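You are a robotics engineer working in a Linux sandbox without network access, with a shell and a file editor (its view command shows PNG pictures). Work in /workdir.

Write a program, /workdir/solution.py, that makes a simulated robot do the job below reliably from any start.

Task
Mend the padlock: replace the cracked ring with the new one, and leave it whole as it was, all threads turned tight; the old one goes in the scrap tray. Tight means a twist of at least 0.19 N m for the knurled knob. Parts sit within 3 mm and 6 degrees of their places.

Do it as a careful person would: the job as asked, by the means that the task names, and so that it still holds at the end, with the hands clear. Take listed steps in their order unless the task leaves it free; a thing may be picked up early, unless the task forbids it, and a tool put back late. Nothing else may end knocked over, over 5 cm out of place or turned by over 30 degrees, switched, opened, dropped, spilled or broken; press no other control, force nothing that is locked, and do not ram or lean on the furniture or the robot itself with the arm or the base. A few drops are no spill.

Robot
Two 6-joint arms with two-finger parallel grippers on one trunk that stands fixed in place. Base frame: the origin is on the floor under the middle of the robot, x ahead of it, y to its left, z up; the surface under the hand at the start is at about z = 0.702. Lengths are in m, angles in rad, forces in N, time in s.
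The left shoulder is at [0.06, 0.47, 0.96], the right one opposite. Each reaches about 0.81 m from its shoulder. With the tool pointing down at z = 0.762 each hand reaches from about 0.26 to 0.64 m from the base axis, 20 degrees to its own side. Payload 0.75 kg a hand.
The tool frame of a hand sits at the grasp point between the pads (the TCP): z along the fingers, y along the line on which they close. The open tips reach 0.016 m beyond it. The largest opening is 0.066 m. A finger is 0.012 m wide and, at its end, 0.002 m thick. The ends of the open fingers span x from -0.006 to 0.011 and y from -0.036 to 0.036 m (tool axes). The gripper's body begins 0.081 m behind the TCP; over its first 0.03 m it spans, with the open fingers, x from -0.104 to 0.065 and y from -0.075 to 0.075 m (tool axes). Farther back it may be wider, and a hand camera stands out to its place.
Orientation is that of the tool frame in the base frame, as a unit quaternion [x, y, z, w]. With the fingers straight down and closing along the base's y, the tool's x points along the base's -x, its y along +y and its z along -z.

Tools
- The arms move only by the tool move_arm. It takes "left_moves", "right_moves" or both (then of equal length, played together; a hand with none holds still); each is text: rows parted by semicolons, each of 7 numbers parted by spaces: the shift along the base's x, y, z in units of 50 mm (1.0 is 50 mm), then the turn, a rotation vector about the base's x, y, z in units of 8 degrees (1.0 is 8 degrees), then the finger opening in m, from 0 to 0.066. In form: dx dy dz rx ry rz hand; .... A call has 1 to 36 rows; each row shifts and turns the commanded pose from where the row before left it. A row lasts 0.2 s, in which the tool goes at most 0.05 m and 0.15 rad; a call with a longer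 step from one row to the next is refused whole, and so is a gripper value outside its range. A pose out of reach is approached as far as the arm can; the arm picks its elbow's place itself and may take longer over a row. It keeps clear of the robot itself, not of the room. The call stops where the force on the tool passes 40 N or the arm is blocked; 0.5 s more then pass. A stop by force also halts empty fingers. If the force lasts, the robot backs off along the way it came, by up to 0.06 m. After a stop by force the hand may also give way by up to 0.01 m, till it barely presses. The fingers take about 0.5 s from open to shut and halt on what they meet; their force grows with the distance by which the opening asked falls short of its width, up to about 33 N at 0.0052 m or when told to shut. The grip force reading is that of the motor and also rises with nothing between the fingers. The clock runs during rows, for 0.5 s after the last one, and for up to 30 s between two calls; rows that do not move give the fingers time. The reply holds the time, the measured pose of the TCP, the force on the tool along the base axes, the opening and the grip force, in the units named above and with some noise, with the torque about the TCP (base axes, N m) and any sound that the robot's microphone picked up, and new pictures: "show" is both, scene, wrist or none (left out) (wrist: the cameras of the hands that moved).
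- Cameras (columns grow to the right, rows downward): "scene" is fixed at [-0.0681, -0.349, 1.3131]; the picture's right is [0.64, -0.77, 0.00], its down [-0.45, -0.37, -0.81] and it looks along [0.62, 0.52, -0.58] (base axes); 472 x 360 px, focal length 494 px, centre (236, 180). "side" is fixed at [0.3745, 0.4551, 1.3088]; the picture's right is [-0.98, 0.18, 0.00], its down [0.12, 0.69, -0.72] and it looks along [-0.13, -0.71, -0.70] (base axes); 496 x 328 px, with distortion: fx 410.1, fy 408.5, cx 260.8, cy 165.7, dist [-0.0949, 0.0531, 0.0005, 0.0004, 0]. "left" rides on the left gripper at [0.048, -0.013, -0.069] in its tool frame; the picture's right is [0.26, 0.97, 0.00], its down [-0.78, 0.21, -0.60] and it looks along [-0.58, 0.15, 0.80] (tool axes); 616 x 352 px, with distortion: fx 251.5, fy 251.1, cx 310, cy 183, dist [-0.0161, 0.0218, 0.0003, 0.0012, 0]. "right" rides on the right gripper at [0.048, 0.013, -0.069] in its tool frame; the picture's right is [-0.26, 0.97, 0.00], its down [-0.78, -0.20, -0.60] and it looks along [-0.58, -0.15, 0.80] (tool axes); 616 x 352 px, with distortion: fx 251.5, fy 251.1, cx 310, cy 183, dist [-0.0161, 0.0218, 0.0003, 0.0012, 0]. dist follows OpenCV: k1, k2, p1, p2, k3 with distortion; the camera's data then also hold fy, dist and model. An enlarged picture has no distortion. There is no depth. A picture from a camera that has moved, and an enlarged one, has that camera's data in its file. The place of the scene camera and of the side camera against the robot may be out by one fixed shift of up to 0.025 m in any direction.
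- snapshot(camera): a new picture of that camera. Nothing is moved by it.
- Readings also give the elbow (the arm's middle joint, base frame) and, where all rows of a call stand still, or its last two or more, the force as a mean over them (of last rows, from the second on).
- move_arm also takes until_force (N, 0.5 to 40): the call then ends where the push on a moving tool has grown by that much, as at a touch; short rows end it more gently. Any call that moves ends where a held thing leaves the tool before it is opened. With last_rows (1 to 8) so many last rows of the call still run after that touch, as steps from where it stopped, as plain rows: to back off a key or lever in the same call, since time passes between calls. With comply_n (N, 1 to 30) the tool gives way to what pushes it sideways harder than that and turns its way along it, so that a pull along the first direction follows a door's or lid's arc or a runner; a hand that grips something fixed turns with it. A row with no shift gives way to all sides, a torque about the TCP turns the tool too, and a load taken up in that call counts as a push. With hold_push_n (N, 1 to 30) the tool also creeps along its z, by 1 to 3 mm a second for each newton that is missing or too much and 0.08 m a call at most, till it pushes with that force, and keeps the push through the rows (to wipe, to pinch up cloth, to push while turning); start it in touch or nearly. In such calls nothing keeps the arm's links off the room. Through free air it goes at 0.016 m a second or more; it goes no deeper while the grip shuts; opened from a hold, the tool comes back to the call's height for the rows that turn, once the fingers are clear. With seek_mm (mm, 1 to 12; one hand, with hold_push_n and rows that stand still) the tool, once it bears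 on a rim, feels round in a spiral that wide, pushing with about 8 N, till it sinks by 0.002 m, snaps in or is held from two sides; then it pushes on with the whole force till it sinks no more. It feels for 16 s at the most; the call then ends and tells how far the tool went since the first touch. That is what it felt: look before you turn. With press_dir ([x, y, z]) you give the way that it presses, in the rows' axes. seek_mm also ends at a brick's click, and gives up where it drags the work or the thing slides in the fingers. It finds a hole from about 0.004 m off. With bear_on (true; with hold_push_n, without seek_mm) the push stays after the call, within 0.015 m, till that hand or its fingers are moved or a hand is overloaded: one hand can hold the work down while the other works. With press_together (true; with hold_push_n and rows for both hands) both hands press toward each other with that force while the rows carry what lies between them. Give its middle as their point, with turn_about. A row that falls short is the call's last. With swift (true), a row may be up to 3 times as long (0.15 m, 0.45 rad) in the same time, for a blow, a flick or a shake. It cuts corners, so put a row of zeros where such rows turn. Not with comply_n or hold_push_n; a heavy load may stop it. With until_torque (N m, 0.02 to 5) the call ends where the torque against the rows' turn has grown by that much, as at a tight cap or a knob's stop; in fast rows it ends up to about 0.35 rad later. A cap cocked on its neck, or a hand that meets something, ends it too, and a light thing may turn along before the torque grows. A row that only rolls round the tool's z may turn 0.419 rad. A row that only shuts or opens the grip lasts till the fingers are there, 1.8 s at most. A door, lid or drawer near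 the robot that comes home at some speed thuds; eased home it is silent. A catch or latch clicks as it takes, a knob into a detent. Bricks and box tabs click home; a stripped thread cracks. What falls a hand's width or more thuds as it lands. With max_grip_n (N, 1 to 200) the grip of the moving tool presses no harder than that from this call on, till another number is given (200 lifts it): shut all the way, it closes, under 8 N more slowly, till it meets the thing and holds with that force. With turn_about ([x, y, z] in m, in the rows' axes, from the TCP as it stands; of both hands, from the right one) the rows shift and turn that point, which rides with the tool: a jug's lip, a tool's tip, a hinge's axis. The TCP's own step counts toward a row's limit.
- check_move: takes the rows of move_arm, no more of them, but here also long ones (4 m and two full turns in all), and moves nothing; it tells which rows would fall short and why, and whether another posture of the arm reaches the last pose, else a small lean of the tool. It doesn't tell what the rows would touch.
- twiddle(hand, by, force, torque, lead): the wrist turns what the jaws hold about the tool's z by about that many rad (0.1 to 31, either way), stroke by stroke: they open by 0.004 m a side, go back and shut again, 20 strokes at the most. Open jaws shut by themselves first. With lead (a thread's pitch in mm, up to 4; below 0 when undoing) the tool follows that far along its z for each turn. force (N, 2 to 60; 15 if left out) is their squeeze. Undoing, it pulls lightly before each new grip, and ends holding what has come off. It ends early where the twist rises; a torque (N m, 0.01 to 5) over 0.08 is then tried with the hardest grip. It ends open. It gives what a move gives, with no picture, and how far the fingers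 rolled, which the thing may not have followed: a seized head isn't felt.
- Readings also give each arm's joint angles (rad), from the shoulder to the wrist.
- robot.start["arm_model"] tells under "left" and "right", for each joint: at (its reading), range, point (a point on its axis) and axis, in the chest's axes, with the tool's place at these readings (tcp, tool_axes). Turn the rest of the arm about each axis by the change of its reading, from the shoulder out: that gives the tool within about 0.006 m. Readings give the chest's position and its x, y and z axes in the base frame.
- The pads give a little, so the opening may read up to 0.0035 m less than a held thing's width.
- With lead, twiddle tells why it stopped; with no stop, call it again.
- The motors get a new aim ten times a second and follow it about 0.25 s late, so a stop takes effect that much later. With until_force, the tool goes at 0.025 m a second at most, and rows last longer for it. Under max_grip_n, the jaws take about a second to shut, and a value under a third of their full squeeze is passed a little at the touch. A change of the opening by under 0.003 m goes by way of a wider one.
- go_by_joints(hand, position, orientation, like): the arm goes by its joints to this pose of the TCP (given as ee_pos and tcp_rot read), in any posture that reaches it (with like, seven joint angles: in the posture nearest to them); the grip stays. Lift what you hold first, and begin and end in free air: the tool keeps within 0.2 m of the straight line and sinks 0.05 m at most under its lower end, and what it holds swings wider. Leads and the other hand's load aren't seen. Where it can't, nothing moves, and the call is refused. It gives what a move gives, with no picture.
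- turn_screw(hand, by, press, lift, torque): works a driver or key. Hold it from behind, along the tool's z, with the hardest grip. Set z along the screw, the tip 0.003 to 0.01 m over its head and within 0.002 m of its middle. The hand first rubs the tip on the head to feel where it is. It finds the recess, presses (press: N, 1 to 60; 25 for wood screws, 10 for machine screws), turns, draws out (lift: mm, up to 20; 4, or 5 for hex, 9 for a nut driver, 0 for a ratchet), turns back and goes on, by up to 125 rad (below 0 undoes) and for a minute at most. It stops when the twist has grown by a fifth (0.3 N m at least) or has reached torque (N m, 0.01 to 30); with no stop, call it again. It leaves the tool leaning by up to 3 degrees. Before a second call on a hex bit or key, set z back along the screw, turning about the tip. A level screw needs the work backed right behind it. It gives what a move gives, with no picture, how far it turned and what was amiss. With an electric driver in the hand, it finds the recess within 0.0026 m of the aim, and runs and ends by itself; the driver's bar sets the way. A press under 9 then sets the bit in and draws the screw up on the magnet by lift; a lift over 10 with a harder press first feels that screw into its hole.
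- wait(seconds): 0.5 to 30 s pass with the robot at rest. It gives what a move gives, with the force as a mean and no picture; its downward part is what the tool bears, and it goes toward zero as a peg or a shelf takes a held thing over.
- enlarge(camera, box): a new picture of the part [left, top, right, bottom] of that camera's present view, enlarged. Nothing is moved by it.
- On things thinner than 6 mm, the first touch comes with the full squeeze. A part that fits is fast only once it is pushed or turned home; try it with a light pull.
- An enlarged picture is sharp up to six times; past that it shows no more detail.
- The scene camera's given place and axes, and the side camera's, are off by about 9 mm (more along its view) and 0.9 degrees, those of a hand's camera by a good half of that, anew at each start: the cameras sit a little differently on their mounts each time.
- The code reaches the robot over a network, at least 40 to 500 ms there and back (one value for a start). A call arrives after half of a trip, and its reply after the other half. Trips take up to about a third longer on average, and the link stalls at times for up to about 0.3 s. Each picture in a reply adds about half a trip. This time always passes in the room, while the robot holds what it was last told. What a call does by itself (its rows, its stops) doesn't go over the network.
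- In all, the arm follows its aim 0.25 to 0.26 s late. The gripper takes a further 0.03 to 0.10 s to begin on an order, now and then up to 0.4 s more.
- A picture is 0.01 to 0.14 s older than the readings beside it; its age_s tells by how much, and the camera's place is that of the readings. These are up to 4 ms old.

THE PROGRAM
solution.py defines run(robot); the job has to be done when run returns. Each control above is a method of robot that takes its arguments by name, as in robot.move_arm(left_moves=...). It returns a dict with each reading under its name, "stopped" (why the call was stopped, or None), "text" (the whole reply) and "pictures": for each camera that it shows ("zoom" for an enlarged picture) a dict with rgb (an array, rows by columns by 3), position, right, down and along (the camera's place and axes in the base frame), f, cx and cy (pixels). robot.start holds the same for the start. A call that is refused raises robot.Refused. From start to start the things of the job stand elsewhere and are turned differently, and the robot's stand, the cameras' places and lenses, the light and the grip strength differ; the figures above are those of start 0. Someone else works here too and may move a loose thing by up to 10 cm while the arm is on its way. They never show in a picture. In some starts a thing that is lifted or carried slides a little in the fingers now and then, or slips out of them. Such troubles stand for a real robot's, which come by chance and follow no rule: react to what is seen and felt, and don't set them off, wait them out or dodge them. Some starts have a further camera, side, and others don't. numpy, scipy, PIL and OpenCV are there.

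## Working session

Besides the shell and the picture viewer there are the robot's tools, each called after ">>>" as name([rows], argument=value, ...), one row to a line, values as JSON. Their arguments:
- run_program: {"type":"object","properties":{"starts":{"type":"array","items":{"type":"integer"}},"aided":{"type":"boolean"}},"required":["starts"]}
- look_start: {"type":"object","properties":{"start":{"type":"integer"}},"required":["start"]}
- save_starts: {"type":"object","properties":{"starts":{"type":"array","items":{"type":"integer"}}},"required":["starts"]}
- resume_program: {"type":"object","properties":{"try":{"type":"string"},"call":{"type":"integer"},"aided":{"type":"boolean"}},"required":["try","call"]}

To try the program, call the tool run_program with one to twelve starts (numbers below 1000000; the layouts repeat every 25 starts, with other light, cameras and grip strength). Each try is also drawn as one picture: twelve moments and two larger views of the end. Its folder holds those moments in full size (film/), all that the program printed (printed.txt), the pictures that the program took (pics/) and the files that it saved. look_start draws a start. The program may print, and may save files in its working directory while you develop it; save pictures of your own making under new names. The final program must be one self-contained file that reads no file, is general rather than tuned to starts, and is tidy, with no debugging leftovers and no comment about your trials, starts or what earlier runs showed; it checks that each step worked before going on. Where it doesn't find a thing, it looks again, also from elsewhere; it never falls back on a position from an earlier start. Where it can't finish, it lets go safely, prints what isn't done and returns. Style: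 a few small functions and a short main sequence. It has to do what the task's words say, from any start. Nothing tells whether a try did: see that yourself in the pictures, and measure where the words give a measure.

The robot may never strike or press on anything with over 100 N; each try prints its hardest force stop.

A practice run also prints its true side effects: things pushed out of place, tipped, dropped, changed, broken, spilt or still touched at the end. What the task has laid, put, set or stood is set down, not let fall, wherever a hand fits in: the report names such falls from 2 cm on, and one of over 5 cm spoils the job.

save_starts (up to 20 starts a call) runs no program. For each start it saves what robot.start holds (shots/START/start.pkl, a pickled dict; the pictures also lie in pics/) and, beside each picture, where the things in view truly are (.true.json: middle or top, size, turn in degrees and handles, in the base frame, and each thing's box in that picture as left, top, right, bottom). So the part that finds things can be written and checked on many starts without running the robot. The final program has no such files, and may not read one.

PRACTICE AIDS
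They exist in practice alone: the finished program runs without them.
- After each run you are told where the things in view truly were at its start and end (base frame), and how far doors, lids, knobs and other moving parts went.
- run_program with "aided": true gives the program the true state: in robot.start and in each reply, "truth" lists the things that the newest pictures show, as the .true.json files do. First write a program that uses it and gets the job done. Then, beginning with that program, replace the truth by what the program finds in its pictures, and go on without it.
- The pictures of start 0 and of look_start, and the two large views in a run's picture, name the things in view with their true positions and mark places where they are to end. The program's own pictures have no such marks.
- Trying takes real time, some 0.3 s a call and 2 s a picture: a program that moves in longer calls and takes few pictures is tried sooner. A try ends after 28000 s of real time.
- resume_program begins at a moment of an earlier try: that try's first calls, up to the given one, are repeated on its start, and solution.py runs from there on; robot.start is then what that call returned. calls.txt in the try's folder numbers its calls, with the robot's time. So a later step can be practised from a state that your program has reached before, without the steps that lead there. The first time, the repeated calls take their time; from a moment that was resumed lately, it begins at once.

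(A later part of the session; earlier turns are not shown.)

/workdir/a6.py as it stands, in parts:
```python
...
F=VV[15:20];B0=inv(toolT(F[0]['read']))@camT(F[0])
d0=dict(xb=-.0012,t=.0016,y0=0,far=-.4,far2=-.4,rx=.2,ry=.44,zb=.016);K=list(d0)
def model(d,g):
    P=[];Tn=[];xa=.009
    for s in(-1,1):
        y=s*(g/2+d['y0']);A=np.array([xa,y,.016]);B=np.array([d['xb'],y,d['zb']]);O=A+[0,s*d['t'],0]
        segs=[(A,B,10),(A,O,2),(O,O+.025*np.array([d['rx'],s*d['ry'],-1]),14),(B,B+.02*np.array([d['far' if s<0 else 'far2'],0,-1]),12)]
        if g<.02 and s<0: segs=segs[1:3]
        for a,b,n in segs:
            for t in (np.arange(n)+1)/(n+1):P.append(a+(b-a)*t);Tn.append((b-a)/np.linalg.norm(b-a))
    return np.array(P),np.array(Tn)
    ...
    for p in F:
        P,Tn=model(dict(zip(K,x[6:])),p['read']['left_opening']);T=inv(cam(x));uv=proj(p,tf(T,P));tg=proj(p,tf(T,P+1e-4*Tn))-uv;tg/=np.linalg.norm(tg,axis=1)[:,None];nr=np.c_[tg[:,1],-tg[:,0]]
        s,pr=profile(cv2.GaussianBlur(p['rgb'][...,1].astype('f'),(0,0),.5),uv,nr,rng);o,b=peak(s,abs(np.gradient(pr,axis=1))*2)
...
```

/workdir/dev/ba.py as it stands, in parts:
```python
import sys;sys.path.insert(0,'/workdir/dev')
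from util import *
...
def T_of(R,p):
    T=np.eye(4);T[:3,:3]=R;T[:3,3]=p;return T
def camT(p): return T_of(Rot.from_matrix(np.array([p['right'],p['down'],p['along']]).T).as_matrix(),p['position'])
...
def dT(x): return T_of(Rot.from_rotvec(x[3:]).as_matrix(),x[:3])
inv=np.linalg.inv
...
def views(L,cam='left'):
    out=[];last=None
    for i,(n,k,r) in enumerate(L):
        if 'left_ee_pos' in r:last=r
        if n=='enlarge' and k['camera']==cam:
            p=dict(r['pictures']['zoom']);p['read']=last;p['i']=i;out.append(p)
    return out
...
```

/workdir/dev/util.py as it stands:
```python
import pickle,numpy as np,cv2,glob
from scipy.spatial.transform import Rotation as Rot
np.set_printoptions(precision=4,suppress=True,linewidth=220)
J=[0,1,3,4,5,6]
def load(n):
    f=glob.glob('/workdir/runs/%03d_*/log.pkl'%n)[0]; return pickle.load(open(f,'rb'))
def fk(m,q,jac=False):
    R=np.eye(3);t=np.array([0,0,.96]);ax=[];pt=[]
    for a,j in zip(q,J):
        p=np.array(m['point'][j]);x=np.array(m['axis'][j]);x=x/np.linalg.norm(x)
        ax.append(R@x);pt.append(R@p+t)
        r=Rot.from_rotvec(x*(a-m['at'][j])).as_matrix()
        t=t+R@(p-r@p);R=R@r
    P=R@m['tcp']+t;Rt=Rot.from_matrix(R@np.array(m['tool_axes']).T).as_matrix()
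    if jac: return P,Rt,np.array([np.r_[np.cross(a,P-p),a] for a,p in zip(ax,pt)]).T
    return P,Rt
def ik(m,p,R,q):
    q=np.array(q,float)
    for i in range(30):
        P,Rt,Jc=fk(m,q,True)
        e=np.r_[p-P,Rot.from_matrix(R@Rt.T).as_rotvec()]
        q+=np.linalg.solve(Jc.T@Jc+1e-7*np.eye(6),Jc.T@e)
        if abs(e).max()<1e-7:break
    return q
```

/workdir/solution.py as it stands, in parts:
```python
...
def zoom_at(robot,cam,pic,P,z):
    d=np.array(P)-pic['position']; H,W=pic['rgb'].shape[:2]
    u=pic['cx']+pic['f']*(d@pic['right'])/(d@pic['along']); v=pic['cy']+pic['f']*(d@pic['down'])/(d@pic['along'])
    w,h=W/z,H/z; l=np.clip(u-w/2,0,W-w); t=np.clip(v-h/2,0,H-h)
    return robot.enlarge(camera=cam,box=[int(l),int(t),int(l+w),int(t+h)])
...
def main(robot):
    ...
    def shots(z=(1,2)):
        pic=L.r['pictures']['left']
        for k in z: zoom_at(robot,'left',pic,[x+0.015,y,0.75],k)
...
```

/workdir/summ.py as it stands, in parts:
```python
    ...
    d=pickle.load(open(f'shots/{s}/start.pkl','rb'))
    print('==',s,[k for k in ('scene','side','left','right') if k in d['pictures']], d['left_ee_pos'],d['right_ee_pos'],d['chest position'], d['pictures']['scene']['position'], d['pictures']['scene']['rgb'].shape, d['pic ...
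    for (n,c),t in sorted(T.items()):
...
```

View /workdir/v/a.png

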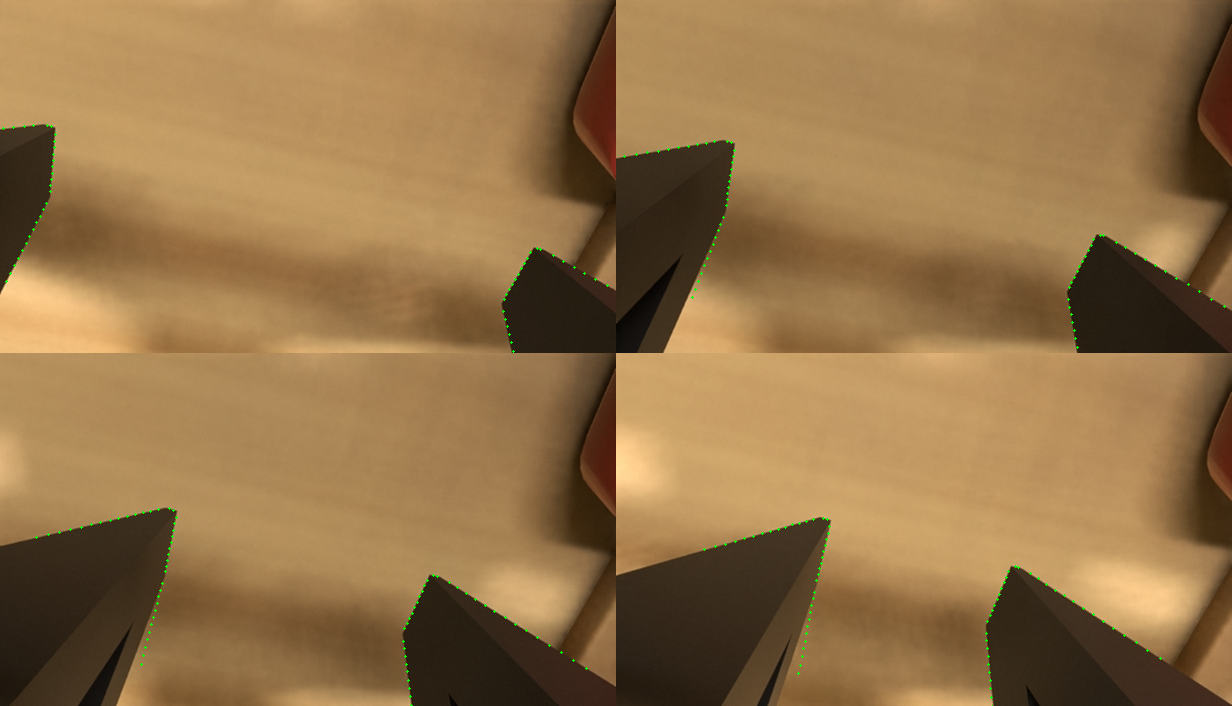

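```bash
cd /workdir; sed -i "s/\[d\['far' if s<0 else 'far2'\],0,-1\]/[d['far'],s*d['far2'],-1]/; s/far2=-.4/far2=.05/" a6.py; python3 a6.py
```

```text
0.09915544773905517 299 [ 48.3141 -14.7271 -68.5217] [ 0.8781 -0.0006 -0.0845] {'xb': np.float64(-0.00105), 't': np.float64(0.00164), 'y0': np.float64(-8e-05), 'far': np.float64(-0.33457), 'far2': np.float64(0.09045), 'rx': np.float64(0.19514), 'ry': np.float64(0.44322), 'zb': np.float64(0.01598)}
```

```bash
cd /workdir; cat > a7.py <<'E'
import sys;sys.path.insert(0,'dev')
from util import *
L=load(4);m=L[0][2]['arm_model']['left'];E=[];Tq=[];Q=[]
for n,k,r in L[1:]:
    if n=='note':
        if r['text']=='cmd' and k['h']=='left': cp,cR=k['p'],k['R']
        continue
    if 'left_ee_pos' in r and ('left_moves' in k or n=='wait'):
        q=np.array(r['left_joint angles'])[J]; qc=ik(m,cp,cR,q);Jc=fk(m,q,True)[2]
        E.append(qc-q);Q.append(q);Tq.append(-Jc.T@np.r_[r.get('left_mean force',r['left_force']),r['left_wrist_torque']])
E=np.array(E);Tq=np.array(Tq)
for j in range(6):
    a=np.polyfit(E[22:,j],Tq[22:,j],1);print(j,'kp',a[0],'bias',-a[1]/a[0],'res',np.std(Tq[22:,j]-np.polyval(a,E[22:,j])),'range',np.percentile(Tq[:,j],[5,95]))
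for e,t in zip(E[:23],Tq[:23]): print((e*1000).round(),t.round(2),((e-t/[80,80,80,10,10,10])*1000).round())
E
python3 a7.py
```

```text
0 kp 14.43053818286945 bias 0.002517432307150048 res 0.2340634217167028 range [-0.4373  0.3227]
1 kp -2.3573470498313696 bias -0.03595632813332112 res 0.3658845054579557 range [-0.6813  0.4684]
2 kp 90.50906605863871 bias -0.016635214377151087 res 0.3694752247222057 range [-1.2523  1.2034]
3 kp -4.512427790455381 bias -0.0014332636261607603 res 0.10200373713706501 range [-0.1847  0.1373]
4 kp -72.33630251150112 bias 0.010484026008560457 res 0.4446806790884057 range [-0.7781  0.7824]
5 kp 4.633354841589709 bias -0.004466112793636455 res 0.02295108164012111 range [-0.0602  0.0605]
[  6.   9. -26.   3.   4.   1.] [ 0.22 -0.49 -1.13  0.07 -0.63  0.03] [  3.  15. -12.  -4.  67.  -2.]
[  4.  10. -25.   3.   1.  -2.] [ 0.29  0.03 -0.72  0.11 -0.56  0.04] [  0.   9. -16.  -9.  57.  -6.]
[ -0.  -6.   2. -18. -28.   9.] [ 0.28 -0.2  -0.8   0.1  -0.51 -0.01] [ -4.  -3.  12. -27.  22.  10.]
[ 11. -31.  18. -20. -22.  23.] [ 0.16 -0.02  0.99  0.1   0.75  0.07] [  9. -31.   6. -29. -97.  16.]
[  7. -20.   2. -14.  -5.  15.] [-0.24 -0.03  0.72 -0.07  0.52  0.04] [ 10. -19.  -7.  -7. -56.  11.]
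[ -2.   4. -16.  15.  -2.  -7.] [ 0.2  -0.58 -1.14  0.12 -0.62  0.05] [ -4.  11.  -2.   3.  60. -12.]
[-15.  -1.  -4.  15. -16. -11.] [-0.16 -0.38 -1.14 -0.03 -0.73  0.07] [-13.   4.  10.  17.  57. -18.]
[  1. -16.  -1. -14. -24.   3.] [-0.06 -0.33 -0.41  0.08 -0.15  0.  ] [  1. -11.   5. -22.  -9.   3.]
[  1.  -0.   9. -17. -23.   8.] [-0.25  0.15  0.12 -0.1  -0.01 -0.02] [  4.  -2.   7.  -7. -22.  10.]
[  3. -27.  -3. -19. -22.  14.] [-0.05 -0.42 -0.28  0.01 -0.    0.01] [  3. -22.   1. -19. -22.  13.]
[  4.  15. -37.   3.  16.   3.] [-0.09 -0.54 -1.25  0.02 -0.78  0.05] [  5.  22. -21.   1.  94.  -2.]
[ -9.  11. -38.   4.  15. -13.] [ 0.32 -0.33 -1.2   0.04 -0.89 -0.07] [-13.  15. -23.   0. 105.  -6.]
[ -9.  11. -38.   4.  15. -13.] [-0.07 -0.33 -1.13 -0.04 -0.82 -0.01] [ -8.  15. -24.   8.  97. -12.]
[ -7.  11. -37.   4.  20. -13.] [-0.02 -0.12 -0.6   0.04 -0.48 -0.  ] [ -7.  12. -29.  -0.  68. -13.]
[ -7.  11. -37.   8.  19. -13.] [-0.12 -0.33 -0.91 -0.07 -0.6  -0.02] [ -5.  15. -26.  15.  79. -11.]
[ -7.   8. -30.   6.  19. -12.] [-0.01 -0.09 -0.49 -0.05 -0.41 -0.05] [ -7.   9. -24.  11.  60.  -7.]
[ -7.   8. -30.   6.  17. -10.] [-0.16  0.15 -0.05 -0.07 -0.09 -0.07] [ -5.   6. -29.  13.  26.  -3.]
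[ -7. -23. -23.   8.  12.  -8.] [-0.59 -1.14 -0.65 -0.22 -0.02 -0.04] [  0.  -9. -15.  30.  14.  -4.]
[  1. -12.  -0.   0.  -1.  -2.] [-0.06 -0.41  0.8  -0.05  0.66 -0.05] [  2.  -7. -11.   5. -67.   3.]
[ 9.  9. -7.  1.  7.  9.] [0.14 0.44 0.45 0.11 0.09 0.03] [  8.   3. -13. -11.  -2.   6.]
[  9.   1.  -5. -20. -17.   7.] [-0.24 -0.6  -1.2  -0.18 -0.54 -0.09] [12.  8. 10. -1. 37. 16.]
[  9.   1.  -5. -21.  -8.  22.] [ 0.1  -0.05 -0.    0.08  0.    0.08] [  8.   1.  -5. -29.  -8.  14.]
[ -6. -11. -18.   1.  13.   2.] [ 0.19 -0.4   0.21  0.09  0.31  0.03] [ -8.  -6. -21.  -9. -18.  -1.]
```

```bash
cd /workdir; cat > a7.py <<'E'
import sys;sys.path.insert(0,'dev')
from util import *
from scipy.optimize import least_squares
L=load(4);m=L[0][2]['arm_model']['left'];S=[]
print(L[0][2]['left_tcp_rot'],L[0][2]['left_ee_pos'],L[0][2]['left_force'])
for n,k,r in L[1:]:
    if n=='note':
        if r['text']=='cmd' and k['h']=='left': cp,cR=k['p'],k['R']
        continue
    if 'left_ee_pos' in r and ('left_moves' in k):
        q=np.array(r['left_joint angles'])[J]; qc=ik(m,cp,cR,q);S.append((q,qc,np.linalg.inv(fk(m,q,True)[2]),cR))
q=np.array([s[0] for s in S]);dq=np.diff(q,axis=0,prepend=q[:1]);mv=abs(dq)>.0025
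def lag(x): return np.array([qc+Ji@np.r_[x[:3],cR@x[3:6]]-q for q,qc,Ji,cR in S])
for nb in(0,1):
  r=least_squares(lambda x:np.r_[(lag(x)-np.sign(dq)*x[6:12]-nb*x[12:])[mv],x[12:]*.01],np.zeros(18),loss='soft_l1',f_scale=.002);print(r.x*1000)
  R=(lag(r.x)-np.sign(dq)*r.x[6:12]-nb*r.x[12:]);print([round(np.std(R[mv[:,j],j])*1000,1) for j in range(6)])
  print((Rot.from_quat(L[0][2]['left_tcp_rot'])*Rot.from_rotvec(r.x[3:6])).as_quat())
  if nb==0:
    for e,d in list(zip(lag(r.x),dq))[:24]:print((e*1000).round(),(d*1000).round())
E
python3 a7.py
```

```text
[0.001, 1.0, 0.007, -0.006] [0.324, 0.2654, 1.059] [0.5, -0.4, 0.4]
[-1.3308  2.5262 -3.7213 -3.7363  1.2321 -4.1415  5.7476 11.5238  9.5095  2.2697  2.1238  6.1417  0.      0.      0.      0.      0.      0.    ]
[np.float64(2.6), np.float64(4.9), np.float64(6.8), np.float64(7.8), np.float64(9.6), np.float64(6.3)]
[-0.0011  0.9999  0.0089 -0.0066]
[ 5.  6. -9.  1. -7.  5.] [0. 0. 0. 0. 0. 0.]
[  3.   9. -10.   1. -10.   2.] [   2.  175.  -43.    0. -131.    3.]
[ -2. -10.  24. -19. -49.  11.] [ -169.    89.   -84.    19.    13. -2278.]
[ 10. -33.  37. -23. -40.  28.] [ 14. -49. 117.   2. -65. 709.]
[  6. -20.  17. -18. -18.  20.] [ 59. -40.  68.  -5. -40. 761.]
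[ -4.   3.  -2.  16. -12.  -5.] [  89.   80. -168.  -28.   79. 1498.]
[-18.  -3.  14.  18. -29. -11.] [   0.   92. -173.    0.   87.  689.]
[ -2. -16.  16. -13. -41.   0.] [ -307.  -230.   465.   333.  -314. -3458.]
[ -2.   0.  23. -14. -40.   4.] [   0.   86.   17.   41. -121.  -61.]
[  0. -29.  14. -18. -40.  12.] [  -2. -110.  -33.  -49.  171.   70.]
[  4.  12. -18.   1.   4.   7.] [ 435.  261. -529. -313.  323. 2184.]
[ -9.  10. -23.   2.   5.  -9.] [ -16.  184.  -23.   -1. -155.  -13.]
[ -9.  10. -23.   2.   5.  -9.] [0. 0. 0. 0. 0. 0.]
[ -7.  10. -22.   2.  10.  -9.] [-2.  0. -1.  0. -5.  0.]
[ -7.  10. -22.   6.   9.  -9.] [ 0.  0.  0. -4.  1.  0.]
[ -7.   7. -15.   4.   9.  -8.] [ 0.  3. -7.  2.  0. -1.]
[ -7.   7. -15.   4.   7.  -6.] [ 0.  0.  0.  0.  2. -2.]
[ -7. -27.  -2.   6.  -1.  -4.] [  0. -98. -77.  -2. 204.  -2.]
[ -1. -11.  12.  -2. -12.   2.] [-349. -396.  660.    7. -284. -347.]
[ 7. 12.  3. -3. -3. 13.] [  12.  107.   28.    0. -157.    9.]
[  7.   1.  10. -23. -36.  11.] [    0.     8.    -2.    19.    24. -1568.]
[  8.   2.   7. -26. -22.  28.] [  0.   0.   0.   2.  -9. 770.]
[-8. -9. -6. -3.  3.  6.] [ -5. -99.   2. -21. 100. 785.]
[  1.  11. -16.   3.   4.   2.] [ 169.  150. -288.   -5.  126.  182.]
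[ -2.7011  -2.6378   7.3386  10.8861 -15.4444  66.9798   5.798   13.1848   9.7755   2.5408   2.291    6.2501   9.1138 -27.321   -1.216   -0.8796  -0.8579 -60.9306]
[np.float64(2.1), np.float64(2.7), np.float64(3.2), np.float64(3.2), np.float64(2.6), np.float64(3.3)]
[0.0345 0.9994 0.0013 0.0015]
```

```bash
cd /workdir; cat > a8.py <<'E'
import sys;sys.path.insert(0,'dev')
from ba import *
L=load(4);VV=views(L);V=VV[:15];m=L[0][2]['arm_model']['left']
W=T_of(np.eye(3),[0.425,0.15,0.712])
Ts=pickle.load(open('dev/T4b.pkl','rb'))
def toolT(r,h='left'): return T_of(Rot.from_quat(r[h+'_tcp_rot']).as_matrix(),r[h+'_ee_pos'])
def vec(T): return np.r_[T[:3,3]*1000,np.degrees(Rot.from_matrix(T[:3,:3]).as_rotvec())]
B0=inv(toolT(VV[15]['read']))@camT(VV[15])
C=T_of(Rot.from_rotvec(np.radians([.878,0,-.085])).as_matrix()@B0[:3,:3],[.04831,-.01473,-.06852])
Q=[]
for p in V:
    q=np.array(p['read']['left_joint angles'])[J];Q.append(ik(m,np.array(p['read']['left_ee_pos']),fk(m,q)[1],q))
def tool(q): P,R=fk(m,q);return T_of(R,P)
def res(x): return np.array([vec(C@T@inv(W@dT(x[6:12]))@tool(q+x[:6])@dT(x[12:]))*[1,1,1,2,2,2] for q,T in zip(Q,Ts)]).ravel()
for sw in(.02,.0003):
    sig=np.r_[[.01]*3,[.04]*3,[sw]*3,.001,.001,sw*5,[.001]*3,[.005]*3]
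    r=least_squares(lambda x:np.r_[res(x)/.3,x/sig],np.zeros(18));print(r.x*1000);print(res(r.x).reshape(-1,6).round(2))
E
python3 a8.py
```

```text
[  0.2419  -1.593    2.0726   3.9487 -16.2301 -39.5246   2.215   -0.2387  -1.0986   0.4068  -0.3635   8.6424  -0.4563  -0.4917  -0.0839  -2.2493  -2.3582   0.618 ]
[[ 0.13 -0.18 -0.05 -0.09 -0.08 -0.19]
 [-0.07 -0.2   0.35 -0.07  0.05 -0.18]
 [-0.19  0.03 -0.26 -0.05  0.11 -0.18]
 [-0.14 -0.02  0.   -0.04  0.11 -0.13]
 [-0.02 -0.18 -0.1  -0.   -0.    0.02]
 [-0.08 -0.24 -0.12  0.06  0.14  0.09]
 [ 0.05 -0.22 -0.13 -0.23 -0.14 -0.04]
 [-0.03 -0.12 -0.12 -0.04  0.04  0.07]
 [ 0.09  0.36 -0.1   0.07 -0.24  0.16]
 [-0.06  0.31  0.14  0.09 -0.01  0.16]
 [-0.16  0.1   0.18 -0.17 -0.01 -0.05]
 [-0.04  0.12  0.24 -0.14  0.01 -0.01]
 [ 0.3  -0.   -0.04  0.12  0.03  0.09]
 [ 0.26  0.08 -0.02  0.22  0.19  0.06]
 [ 0.    0.21  0.05  0.34 -0.13  0.12]]
[  2.9352  -5.7358   7.5906   4.0986 -16.5695 -45.1203   0.2488  -0.2474  -0.0514   0.7372   0.1486   0.3327  -0.3977  -0.2221  -0.6452  -2.08    -2.4581   0.706 ]
[[ 0.23 -0.13  0.2  -0.11 -0.05 -0.18]
 [ 0.03 -0.15  0.6  -0.08  0.08 -0.18]
 [-0.3   0.11 -0.23 -0.06  0.13 -0.18]
 [-0.25  0.07  0.03 -0.06  0.14 -0.13]
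 [-0.11 -0.02 -0.16  0.06 -0.04  0.02]
 [-0.17 -0.08 -0.19  0.12  0.11  0.09]
 [ 0.02 -0.22 -0.15 -0.17 -0.14 -0.05]
 [-0.07 -0.11 -0.14  0.02  0.04  0.07]
 [ 0.16  0.39 -0.08  0.1  -0.22  0.16]
 [ 0.01  0.34  0.16  0.12  0.01  0.16]
 [-0.19  0.09  0.13 -0.21 -0.02 -0.05]
 [-0.08  0.11  0.18 -0.17  0.01 -0.01]
 [ 0.4  -0.19 -0.18  0.09 -0.01  0.09]
 [ 0.36 -0.11 -0.16  0.19  0.16  0.06]
 [-0.02 -0.07  0.06  0.23 -0.12  0.12]]
```

```bash
cd /workdir; cat > dev/p1_core.py <<'E'
import cv2
import numpy as np
from numpy.linalg import inv, norm
from scipy.spatial.transform import Rotation

MM, DEG = 0.001, np.pi / 180
OPEN = 0.066


# ---------------------------------------------------------------- poses and shapes

def pose(shift=(0, 0, 0), turn=(0, 0, 0)):
    """4x4 pose from a shift and a rotation vector."""
    T = np.eye(4)
    T[:3, :3], T[:3, 3] = cv2.Rodrigues(np.array(turn, float))[0], shift
    return T


def carry(T, points):
    return np.asarray(points) @ T[:3, :3].T + T[:3, 3]


def gap(a, b):
    """Shift and rotation vector that lead from pose a to pose b."""
    return np.r_[b[:3, 3] - a[:3, 3], Rotation.from_matrix(b[:3, :3] @ a[:3, :3].T).as_rotvec()]


def moved(T, step):
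    """Pose T shifted, and turned about its own origin, by a step as gap gives it."""
    out = pose(turn=step[3:]) @ T
    out[:3, 3] = T[:3, 3] + step[:3]
    return out


def raised(T, height):
    return pose([0, 0, height]) @ T


def loop(x0, x1, half, radius, z):
    """Outline of a rectangle with rounded corners at height z."""
    corners = [(x1 - radius, half - radius), (x0 + radius, half - radius),
               (x0 + radius, radius - half), (x1 - radius, radius - half)]
    return np.array([[x + radius * np.cos(a), y + radius * np.sin(a), z] for k, (x, y) in enumerate(corners)
                     for a in np.linspace(k, k + 1, 9) * np.pi / 2])


def circle(radius, z, x=0.0):
    return loop(x - radius, x + radius, radius, radius, z)


def ramp(value, low, high):
    return np.clip((value - low) / (high - low), 0, 1)


TINTS = {
    'wood': lambda r, g, b: ramp(r, 55, 95) * ramp(g / r, .5, .6) * ramp(g / r, 1.12, 1.04)
    * ramp(b / r, .17, .3) * ramp(b / g, 1.02, .94),
    'brass': lambda r, g, b: ramp(r, 35, 60) * ramp(g / r, .4, .5) * ramp(g / r, 1.05, .95) * ramp(b / r, .36, .24),
    'blue': lambda r, g, b: ramp(b / g, 1.15, 1.4) * ramp(b / r, 1.05, 1.4),
    'green': lambda r, g, b: ramp(g / r, 1.1, 1.4) * ramp(g / b, 1.1, 1.35),
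    'red': lambda r, g, b: ramp(r / g, 1.3, 1.6) * ramp(b / g, .62, .75),
    'dark': lambda r, g, b: ramp(r, 110, 60),
    'any': lambda r, g, b: 0 * r,
}


class Shape:
    """A convex body, with rims (outline, +1 on a face that looks up or -1 down) of the holes in it."""

    def __init__(self, tint, layers, rims=()):
        self.tint, self.points, self.rims = tint, np.vstack(layers), rims


BOARD = Shape('wood', [loop(-.085, .085, .17, 0, z) for z in (-.01, 0)], [(loop(-.0185, .0566, .0185, 0, .0095), 1)])
FOOT = Shape('brass', [loop(-.017, .055, .017, .011, .012)])
STACK = Shape('green', [circle(.0175, z) for z in (.012, .048)])
POST = Shape('any', [circle(.006, z, .044) for z in (.012, .069)])
RING = Shape('blue', [circle(.0175, z) for z in (-.006, .006)], [(circle(.0073, .006 * s), s) for s in (1, -1)])
PLATE = Shape('brass', [loop(-.0368, .0368, .0178, .0114, z) for z in (-.0037, .0037)],
              [(circle(.0044, .004 * s, .025), s) for s in (1, -1)])
KNOB = Shape('any', [circle(.013, -.003), circle(.013, .008), circle(.0108, .011)])


def finger(side, opening):
    """Tip and root of one finger as two convex point sets in the tool frame."""
    tip = [[9, 0, 16], [9, 1.6, 16], [-1, 0, 16], [-1, 1.6, 16],
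           [19, 3, -34], [19, 24, -34], [-18, 4, -34], [-30, 24, -34]]
    root = [[x, y, z] for x, z in ((19, -32), (28, -38), (31, -47), (27, -80), (-36, -80), (-36, -40)) for y in (3, 26)]
    return [(np.array(p) * MM + [0, opening / 2, 0]) * [1, side, 1] for p in (tip, root)]


# ---------------------------------------------------------------- pictures

class Picture:
    """An undistorted picture. Poses and points given to it are in the board's frame, like its own pose."""

    def __init__(self, data):
        rgb, self.f = data['rgb'], data['f']
        self.centre = np.array([data['cx'], data['cy']]) - 0.5
        if 'dist' in data:
            lens = np.array([[self.f, 0, self.centre[0]], [0, self.f, self.centre[1]], [0, 0, 1]])
            rgb = cv2.undistort(rgb, lens, np.array(data['dist']))
        self.rgb = cv2.GaussianBlur(rgb.astype(np.float32), (0, 0), 0.6)
        self.hidden = np.zeros(rgb.shape[:2], np.float32)
        axes = np.array([data['right'], data['down'], data['along']]).T
        self.pose = pose(data['position'], Rotation.from_matrix(axes).as_rotvec())

    def project(self, points):
        seen = carry(inv(self.pose), points)
        return seen[..., :2] / np.maximum(seen[..., 2:], 2 * MM) * self.f + self.centre

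    def tint(self, name):
        return TINTS[name](*np.moveaxis(self.rgb + 4, -1, 0))

    def hide(self, points, margin=2):
        """Mark what lies behind a convex body as not to be seen."""
        hull = cv2.convexHull(self.project(points).round().astype(np.int32))
        cv2.fillConvexPoly(self.hidden, hull, 1)
        cv2.polylines(self.hidden, [hull], True, 1, 2 * margin)

    def visible(self, pixels):
        return sample(self.hidden, pixels[None], 1)[0] < 0.01


def sample(image, pixels, outside=None):
    pixels = np.clip(pixels, -9999, 9999).astype(np.float32)
    border = cv2.BORDER_REPLICATE if outside is None else cv2.BORDER_CONSTANT
    return cv2.remap(image, pixels, None, cv2.INTER_LINEAR, borderMode=border, borderValue=outside or 0)


def trace(pic, T, path, side=1):
    """Points every few pixels along a path on a thing at pose T, with their normals in the picture."""
    pixels = pic.project(carry(T, path))
    steps = np.diff(pixels, axis=0)
    run = np.r_[0, np.cumsum(np.minimum(norm(steps, axis=1), 900) + 1e-9)]
    at = np.arange(1, run[-1], min(4, run[-1] / 24 + 0.1))
    normals = steps[np.searchsorted(run, at) - 1] @ [[0, -side], [side, 0]]
    return np.array([np.interp(at, run, c) for c in path.T]).T, normals / (norm(normals, axis=1)[:, None] + 1e-12)


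def outline(pic, T, shape):
    """Points on the silhouette and the visible rims of a shape, with normals that lead out of it."""
    order = cv2.convexHull(pic.project(carry(T, shape.points)).astype(np.float32), returnPoints=False)[:, 0]
    pieces = [trace(pic, T, shape.points[np.r_[order, order[0]]])]
    if shape is BOARD:
        top = pieces[0][0][:, 2] > -0.1 * MM
        pieces = [(pieces[0][0][top], pieces[0][1][top])]
    eye = (inv(T) @ pic.pose)[2, 3]
    pieces += [trace(pic, T, np.vstack([rim, rim[0]]), up) for rim, up in shape.rims if (eye - rim[0, 2]) * up > 0]
    return [np.vstack(column) for column in zip(*pieces)]


def edges(pic, tint, pixels, normals, reach):
    """Offsets along the normals of the best edge within reach (pixels), and whether there is one."""
    along = np.arange(-reach - 2, reach + 2.1, 0.5)
    lines = pixels[:, None] + along[:, None] * normals[:, None]
    across = (normals @ [[0, 1], [-1, 0]])[:, None]
    colour = sum(sample(pic.rgb, lines + k * across) for k in (-1, 0, 1)) / 3
    slope = norm(colour[:, 5:-3] - colour[:, 3:-5], axis=2)
    inside = TINTS[tint](*np.moveaxis(colour + 4, -1, 0))
    peak = (slope >= np.roll(slope, 1, 1)) & (slope >= np.roll(slope, -1, 1)) & (slope > 6)
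    peak[:, [0, -1]] = False
    near = np.exp(-(along[4:-4] / reach) ** 2)
    score = peak * np.sqrt(slope) * near * np.clip(0.25 + inside[:, :-8] - inside[:, 8:], 0, None)
    row, best = np.arange(len(score)), np.maximum(score.argmax(axis=1), 1)
    a, b, c = (slope[row, best + k] for k in (-1, 0, 1))
    return along[4 + best] + np.clip(0.25 * (a - c) / (a - 2 * b + c - 1e-6), -.5, .5), score.max(axis=1) > 0


def fit(pic, shape, T, doubt, reaches, outline=outline):
    """Fit a shape's pose to the picture's edges, starting at T with covariance doubt (in its own frame).

    Gives the step in its own frame, the covariance that is left, and the share of its outline that was found."""
    step, left, share = np.zeros(6), doubt, 0.0
    for reach in reaches:
        now = T @ pose(step[:3], step[3:])
        points, normals = outline(pic, now, shape)
        pixels = pic.project(carry(now, points))
        keep = pic.visible(pixels) & pic.visible(pixels + 2 * normals)
        if keep.sum() < 10:
            return step, doubt, 0.0
        points, normals, pixels = points[keep], normals[keep], pixels[keep]
        offset, found = edges(pic, shape.tint, pixels, normals, reach)
        nudged = [T @ pose(s[:3], s[3:]) for s in step + 1e-5 * np.eye(6)]
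        slopes = np.array([((pic.project(carry(n, points)) - pixels) * normals).sum(1) for n in nudged]).T / 1e-5
        wanted = offset + slopes @ step
        for width in reach * np.array([1, .6, .4, .25, .2, .2]):
            weight = found / (1 + ((wanted - slopes @ step) / width) ** 2) ** 2 / (0.4 + reach / 8) ** 2
            left = inv(inv(doubt) + slopes.T @ (slopes * weight[:, None]))
            step = left @ slopes.T @ (weight * wanted)
        good = found & (abs(wanted - slopes @ step) < 1.2)
        share = good.mean()
    DEBUG(pic, pixels, good)  #dev
    return step, left, share


def spread(*sigmas):
    return np.diag(np.square(sigmas))


def top_view(pic, image, centre, height, half, cell):
    """An image of the picture laid out on a level square round centre; x runs down the rows, y across."""
    steps = np.arange(-half, half + cell / 2, cell)
    x, y = np.meshgrid(centre[0] + steps, centre[1] + steps, indexing='ij')
    grid = np.dstack([x, y, 0 * x + height])
    pixels = pic.project(grid)
    return grid, sample(image, pixels, 0), 1 - sample(pic.hidden, pixels, 1)


def match_board(pics, centre, height, half, turns):
    """Level pose at which a wooden rectangle of the board's size best fits the pictures, and its score."""
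    views = [top_view(pic, pic.tint('wood'), centre, height, half, 5 * MM) for pic in pics]
    wood = sum((2 * image - 0.7) * seen for _, image, seen in views) / len(pics)
    x, y = np.mgrid[-42:43, -42:43] * 5 * MM
    best = []
    for turn in turns:
        out = np.maximum(abs(x * np.cos(turn) + y * np.sin(turn)) - .085, abs(y * np.cos(turn) - x * np.sin(turn)) - .17)
        stencil = (out < 0) - 1.0 * ((out >= 0) & (out < .02))
        score = cv2.filter2D(wood, -1, stencil / (out < 0).sum(), borderType=cv2.BORDER_CONSTANT)
        best.append((score.max(), pose(views[0][0].reshape(-1, 3)[score.argmax()], [0, 0, turn])))
    return max(best, key=lambda found: found[0])


# ---------------------------------------------------------------- the arm

DOWN = pose(turn=[0, np.pi, 0])
JOINTS = [0, 1, 3, 4, 5, 6]


class Trouble(Exception):
    """A step did not work."""


class Arm:
    """One arm. It learns its joint offsets, its camera's mount and the board's place from its own pictures."""

    def __init__(self, robot, name, board):
        self.robot, self.name, self.board = robot, name, board
        model, chest = robot.start['arm_model'][name], np.array(robot.start['chest position'])
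        self.zero, self.limits = np.array(model['at'])[JOINTS], np.array(model['range'])[JOINTS]
        self.pivots = np.array(model['point'])[JOINTS] + chest
        self.axes = np.array([np.array(model['axis'][j]) / norm(model['axis'][j]) for j in JOINTS])
        self.home = pose(model['tcp'] + chest, Rotation.from_matrix(np.transpose(model['tool_axes'])).as_rotvec())
        self.offsets = np.zeros(6)
        self.doubt = spread(.01, .01, .01, .04, .04, .05, .015, .015, .004, .003, .003, .06)
        self.band = np.array([6, 13, 10, 3, 3, 6]) * 0.001
        self.strain, self.grip = np.zeros(6), OPEN
        self.take(robot.start)
        self.aim = self.looked = self.q
        self.mount = inv(self.forward(self.q)[0]) @ Picture(robot.start['pictures'][name]).pose
        self.lens = Picture(robot.start['pictures'][name])
        self.margin = 25

    def forward(self, q):
        """Tool pose in the base frame at joint angles q, and the Jacobian there."""
        T, axes, pivots = np.eye(4), [], []
        for axis, pivot, angle in zip(self.axes, self.pivots, q - self.zero):
            axes.append(T[:3, :3] @ axis)
            pivots.append(carry(T, pivot))
            turn = pose(turn=axis * angle)
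            turn[:3, 3] = pivot - turn[:3, :3] @ pivot
            T = T @ turn
        T = T @ self.home
        return T, np.hstack([np.cross(axes, T[:3, 3] - pivots), axes]).T

    def inverse(self, T, q):
        """Joint angles near q that put the tool at T (base frame), or None."""
        for _ in range(25):
            now, jacobian = self.forward(q)
            miss = gap(now, T)
            if abs(miss).max() < 2e-5:
                return q
            step = np.linalg.solve(jacobian.T @ jacobian + 1e-6 * np.eye(6), jacobian.T @ miss)
            q = q + step * min(1, 0.5 / abs(step).max())
            q[2] = max(q[2], 0.1)
        return None

    def take(self, reply):
        """Take in the readings of a reply."""
        self.reply, self.opening = reply, reply[self.name + '_opening']
        q = np.array(reply[self.name + '_joint angles'])[JOINTS]
        T, jacobian = self.forward(q)
        miss = reply[self.name + '_ee_pos'] - T[:3, 3]
        self.q = q + jacobian[:3].T @ np.linalg.solve(jacobian[:3] @ jacobian[:3].T + 0.005 * np.eye(3), miss)

    @property
    def tool(self):
        """Where the tool truly is, in the board's frame."""
        return inv(self.board) @ self.forward(self.q + self.offsets)[0]

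    def send(self, aims, **options):
        """Command a series of joint aims, one row each, and keep track of the strain against friction."""
        for first in range(0, len(aims), 36):
            chunk, before = [self.aim] + aims[first:first + 36], self.q
            poses = [self.forward(q)[0] for q in chunk]
            rows = [np.r_[gap(a, b) / ([.05] * 3 + [8 * DEG] * 3), self.grip] for a, b in zip(poses, poses[1:])]
            text = '; '.join(' '.join('%.5f' % v for v in row) for row in rows)
            self.take(self.robot.move_arm(**{self.name + '_moves': text}, **options))
            self.strain = self.strain + (chunk[-1] - self.aim) - (self.q - before)
            self.aim = chunk[-1]

    def move(self, T, speed=0.12):
        """Take the tool straight to T through free air, leading each joint by its friction."""
        start, before = self.tool, self.q
        way = gap(start, T)
        count = int(max(norm(way[:3]) / (0.2 * speed), norm(way[3:]) / 0.11)) + 1
        q, strain, sag, aims = self.q, self.strain, self.aim - self.q - self.strain, []
        for share in np.arange(1, count + 1) / count:
            goal = self.inverse(self.board @ moved(start, way * share), q + self.offsets)
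            if goal is None:
                raise Trouble('a pose is out of reach')
            step, q = goal - self.offsets - q, goal - self.offsets
            strain = np.where(abs(step) * count > 0.001, np.sign(step) * self.band, 0.5 * strain)
            aims.append(q + sag + strain)
        self.send(aims)
        slid = (abs(self.q - before) > 0.002) & (abs(strain) == self.band) & (self.strain * strain > 0)
        self.strain = np.where(slid, strain, np.clip(self.strain, -self.band, self.band))

    def settle(self, T, within=0.7 * MM, speed=0.12, tries=5):
        """Move to T and correct until the tool is there."""
        for _ in range(tries):
            self.move(T, speed)
            miss = gap(self.tool, T)
            NOTE('settle', miss=miss, strain=self.strain)  #dev
            if norm(miss * [1, 1, .5, .04, .04, .03]) < within:
                break

    def set_grip(self, opening, **options):
        self.grip = opening
        self.send([self.aim] * 2, **options)

    def picture(self, at=None, zoom=1.0):
        """A picture from the hand, enlarged round the point at, with the fingers marked as hiding what is behind."""
        size = np.array(self.lens.hidden.shape[::-1])
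        self.lens.pose = self.tool @ self.mount
        middle = size / 2 if at is None else self.lens.project(at)
        corner = np.clip(middle - size / zoom / 2, 0, size - size / zoom)
        box = [int(v) for v in np.r_[corner, corner + size / zoom]]
        pic = Picture(self.robot.enlarge(camera=self.name, box=box)['pictures']['zoom'])
        pic.pose = self.lens.pose
        for piece in finger(1, self.opening) + finger(-1, self.opening):
            pic.hide(carry(self.tool, piece), self.margin)
        return pic

    def sight_board(self, pic, reaches=(8, 4, 2.5)):
        """Correct the joint offsets and the board's place by the board's edges in the picture."""
        travel = np.minimum(abs(self.q - self.looked).max(), 1)
        drift = np.square([.001, .002, .002, .004, .004, .004]) * (0.1 + travel)
        self.doubt, self.looked = self.doubt + np.diag(np.r_[drift, 1e-8, 1e-8, 0, 0, 0, 1e-7]), self.q
        T, jacobian = self.forward(self.q + self.offsets)
        spin = self.board[:3, :3].T @ jacobian[3:]
        slide = self.board[:3, :3].T @ (jacobian[:3] + np.cross(jacobian[3:].T, self.board[:3, 3] - T[:3, 3]).T)
        effect = np.hstack([-np.vstack([slide, spin]), np.eye(6)])
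        doubt = effect @ self.doubt @ effect.T + spread(*[0.1 * MM] * 3, *[0.001] * 3)
        step, left, share = fit(pic, BOARD, np.eye(4), doubt, reaches)
        NOTE('board', step=step, share=share)  #dev
        if share > 0.45:
            gain = self.doubt @ effect.T @ inv(doubt)
            change = gain @ step
            self.offsets, self.board = self.offsets + change[:6], self.board @ pose(change[6:9], change[9:])
            self.doubt = self.doubt - gain @ (doubt - left) @ gain.T
            pic.pose = self.tool @ self.mount
        return share > 0.45

    def sight_fingers(self):
        """Find how the camera sits on the hand from the open fingertips, seen against the board."""
        def tips(pic, T, shape):
            path = np.array([[13.9, 12.7, -9], [9, 1.6, 16], [9, -.08, 16], [-1.05, -.08, 16], [-7.7, 1.73, -4]]) * MM
            pieces = [trace(pic, T, (path + [0, self.opening / 2, 0]) * [1, s, 1], -s) for s in (1, -1)]
            return [np.vstack(column) for column in zip(*pieces)]

        pic = self.picture(carry(self.tool, [0, 0, .016]), 2.0)
        pic.hidden[:], pic.pose = 0, self.mount
        doubt = spread(.01, .01, .01, .012, .003, .012)
        starts = [pose([x, y, 0]) for x in (0, -.006, .006) for y in (0, -.006, .006)]
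        fits = [(fit(pic, Shape('dark', [[0, 0, 0]]), T, doubt, (40, 25, 12, 6, 3, 2.5), tips), T) for T in starts]
        (step, _, share), T = max(fits, key=lambda found: found[0][2])
        NOTE('fingers', step=step + np.r_[T[:3, 3], 0, 0, 0], share=share)  #dev
        if share > 0.75:
            self.mount, self.margin = inv(T @ pose(step[:3], step[3:])) @ self.mount, 3
        return share > 0.75
E
cat > dev/devhead.py <<'E'
import pickle, traceback
_LOG=[]
class Rec:
    def __init__(s,robot):
        s.robot=robot; s.start=robot.start; s.Refused=robot.Refused; _LOG.append(('start',{},robot.start))
    def __getattr__(s,n):
        f=getattr(s.robot,n)
        def g(**k):
            r=f(**k); _LOG.append((n,k,r)); return r
        return g
def NOTE(n,**k): _LOG.append(('note',k,{'text':n}))
def DEBUG(pic,pixels,good): _LOG.append(('dots',dict(pixels=pixels.astype('f'),good=good),{'text':''}))
def TRUTH(name):
    for n,k,r in _LOG[::-1]:
        for t in r.get('truth') or []:
            if t['name']==name: return t
E
cat > dev/devtail.py <<'E'

_run=run
def run(robot):
    try: _run(Rec(robot))
    except Exception: traceback.print_exc()
    finally: pickle.dump(_LOG,open('log.pkl','wb'))
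E
cat > dev/exp3.py <<'E'
def hand(p,yaw=0,tilt=0): return pose(p,[0,0,yaw*DEG])@pose(turn=[0,-tilt*DEG,0])@DOWN@pose([-.003,0,-.016])
def setup(robot):
    pics=[Picture(p) for p in robot.start['pictures'].values()]
    sc,B=match_board(pics,[.45,0],.712,.45,np.arange(-90,90,5)*DEG)
    print(sc,B[:3,3],TRUTH('mending board')['centre'])
    name,other=('left','right') if B[1,3]>0 else ('right','left')
    a,o=Arm(robot,name,B),Arm(robot,other,np.eye(4))
    o.move(pose([.33,.42*np.sign(o.pivots[0][1]),1.04])@DOWN,0.2)
    a.move(hand([-.07,0.04*np.sign(a.pivots[0][1]),.19]))
    things={'knob':(KNOB,pose([0,0,.080])),'plate':(PLATE,pose([.019,0,.065])),'old':(RING,pose([0,0,.054])),'s':(STACK,np.eye(4)),'p':(POST,np.eye(4)),'f':(FOOT,np.eye(4))}
    def look(reaches=(8,4,2.5)):
        pic=a.picture()
        for s,T in things.values(): pic.hide(carry(T,s.points),1)
        return a.sight_board(pic,reaches)
    d0=a.doubt
    print(look((40,25,12,6,3)))
    ring=np.array(TRUTH('new ring')['centre'])-a.board[:3,3]; tray=np.array(TRUTH('scrap tray')['centre'])-a.board[:3,3]
    y=0.1*np.sign(a.pivots[0][1])
    a.move(hand([-.02,y,.13])); a.move(hand([-.02,y,.045])); print(a.sight_fingers(),a.mount[:3,3])
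    a.doubt=d0
    a.move(hand([-.02,y,.13]));a.move(hand([-.04,0,.13])); print(look((25,12,6,3)),a.offsets,a.board[:3,3])
    return a,things,look
def scene(robot,a,p=(0,0,.08),cam='scene'):
    pic=Picture(robot.start['pictures'][cam]);u=pic.project(carry(a.board,p));H,W=pic.hidden.shape
    robot.enlarge(camera=cam,box=[int(u[0]-W/12),int(u[1]-H/12),int(u[0]+W/12),int(u[1]+H/12)])
def run(robot):
    a,things,look=setup(robot)
    a.settle(hand([0,0,.105])); look(); a.settle(hand([-.002,0,.10])); a.settle(hand([-.002,0,.077]),speed=.04); look(); scene(robot,a)
    a.set_grip(0,max_grip_n=15); look(); a.picture([0,0,.08],2.5); scene(robot,a)
    for i in range(4):
        r=robot.twiddle(hand=a.name,by=-6.3,lead=-1.5)
        print([l for l in r['text'].split('\n') if not l.startswith(('right','chest'))]); a.take(r); look(); scene(robot,a); print(TRUTH('knurled knob'),TRUTH('padlock frame'))
        if a.opening<.028: break
E
cat > dev/show.py <<'E'
import sys;sys.path.insert(0,'/workdir/dev')
from util import *
# usage: show.py run [first last] -> v/a.png of pictures with fit dots
def pics(L):
    out=[];c=0
    for n,k,r in L:
        if n not in('note','dots','start'): c+=1
        if n!='start':
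            for cam,p in (r.get('pictures') or {}).items(): out.append([c,cam,p['rgb'][:,:,::-1].copy()])
        if n=='dots' and out and '-n' not in sys.argv:
            for u,g in zip(k['pixels'],k['good']): cv2.circle(out[-1][2],tuple((u*8).round().astype(int)),5,(0,255,0) if g else (0,0,255),-1,cv2.LINE_AA,3)
    return out
if __name__=='__main__':
    A=[a for a in sys.argv[1:] if a[0]!='-'];L=load(int(A[0]));P=pics(L)
    if len(A)==3: P=[p for p in P if int(A[1])<=p[0]<=int(A[2])]
    elif len(A)==2: P=[p for p in P if str(p[0]) in A[1].split(',')]
    T=[]
    for c,cam,im in P[:20]:
        t=np.zeros((360,616,3),np.uint8);t[:im.shape[0],:im.shape[1]]=im[:360,:616];cv2.putText(t,str(c),(5,18),0,.6,(0,255,255),2);T.append(t)
    n=1 if len(T)<2 else 2 if len(T)<5 else 3 if len(T)<16 else 4
    while len(T)%n:T.append(T[0]*0)
    im=np.vstack([np.hstack(T[i:i+n]) for i in range(0,len(T),n)])
    if n==4: im=cv2.resize(im,None,fx=.75,fy=.75,interpolation=cv2.INTER_AREA)
    cv2.imwrite('/workdir/v/a.png',im)
E
cat > dev/log.py <<'E'
import sys;sys.path.insert(0,'/workdir/dev')
from util import *
A=[a for a in sys.argv[1:] if a[0]!='-'];L=load(int(A[0]));lo,hi=(int(A[1]),int(A[2])) if len(A)>2 else (0,1e9);c=0
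std=('time','left_','right_','chest','left joints allow','right joints allow')
def f(k,v):
    if isinstance(v,np.ndarray) and v.shape==(4,4): return '%s yaw %.1f tilt %.1f'%(np.round(v[:3,3]*1000,1),np.degrees(np.arctan2(v[1,0],v[0,0])),np.degrees(np.arccos(np.clip(v[2,2],-1,1))))
    if isinstance(v,np.ndarray) and v.shape==(6,) and k in('step','miss'): return '%s%s'%(np.round(v[:3]*1000,1),np.round(np.degrees(v[3:]),1))
    if isinstance(v,np.ndarray): return str(np.round(v*1000,1))
    if isinstance(v,float): return '%.4g'%v
    return str(v)
for n,k,r in L[1:]:
    if n not in('note','dots'): c+=1
    if not lo<=c<=hi or n=='dots': continue
    if n=='note':
        if '-q' in sys.argv and r['text'] in('settle','board'): continue
        print(c,'  #',r['text'],' '.join('%s=%s'%(a,f(a,b)) for a,b in k.items()))
    elif 'time' in r:
        h='left' if 'left_moves' in k or k.get('hand')=='left' else 'right' if 'right_moves' in k or k.get('hand')=='right' else h
        extra=[l for l in r['text'].split('\n') if not l.startswith(std)]
        if '-m' in sys.argv or extra or r['stopped']: print(c,n,r['time'],h[0],r[h+'_ee_pos'],'F',r.get(h+'_mean force',r[h+'_force']),'M',r[h+'_wrist_torque'],'g',r[h+'_opening'],r[h+'_grip_force'],'j3 %.2f j6 %.2f'%(r[h+'_joint angles'][3],r[h+'_joint angles'][6]),r['stopped'] or '',extra or '')
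    if '-t' in sys.argv and r.get('pictures'):
        print(c,'     T',' | '.join('%s %s %s/%s'%(t['name'].split()[-1 if t['name'][0] in 'kepms' else 0],t['centre'],t['yaw'],t['tilt']) for t in r.get('truth',[]) if t['name'] in('knurled knob','end plate','new ring','cracked ring','padlock frame')))
E
cat dev/devhead.py dev/p1_core.py dev/exp3.py dev/devtail.py > solution.py
```

```text
(no output)
```

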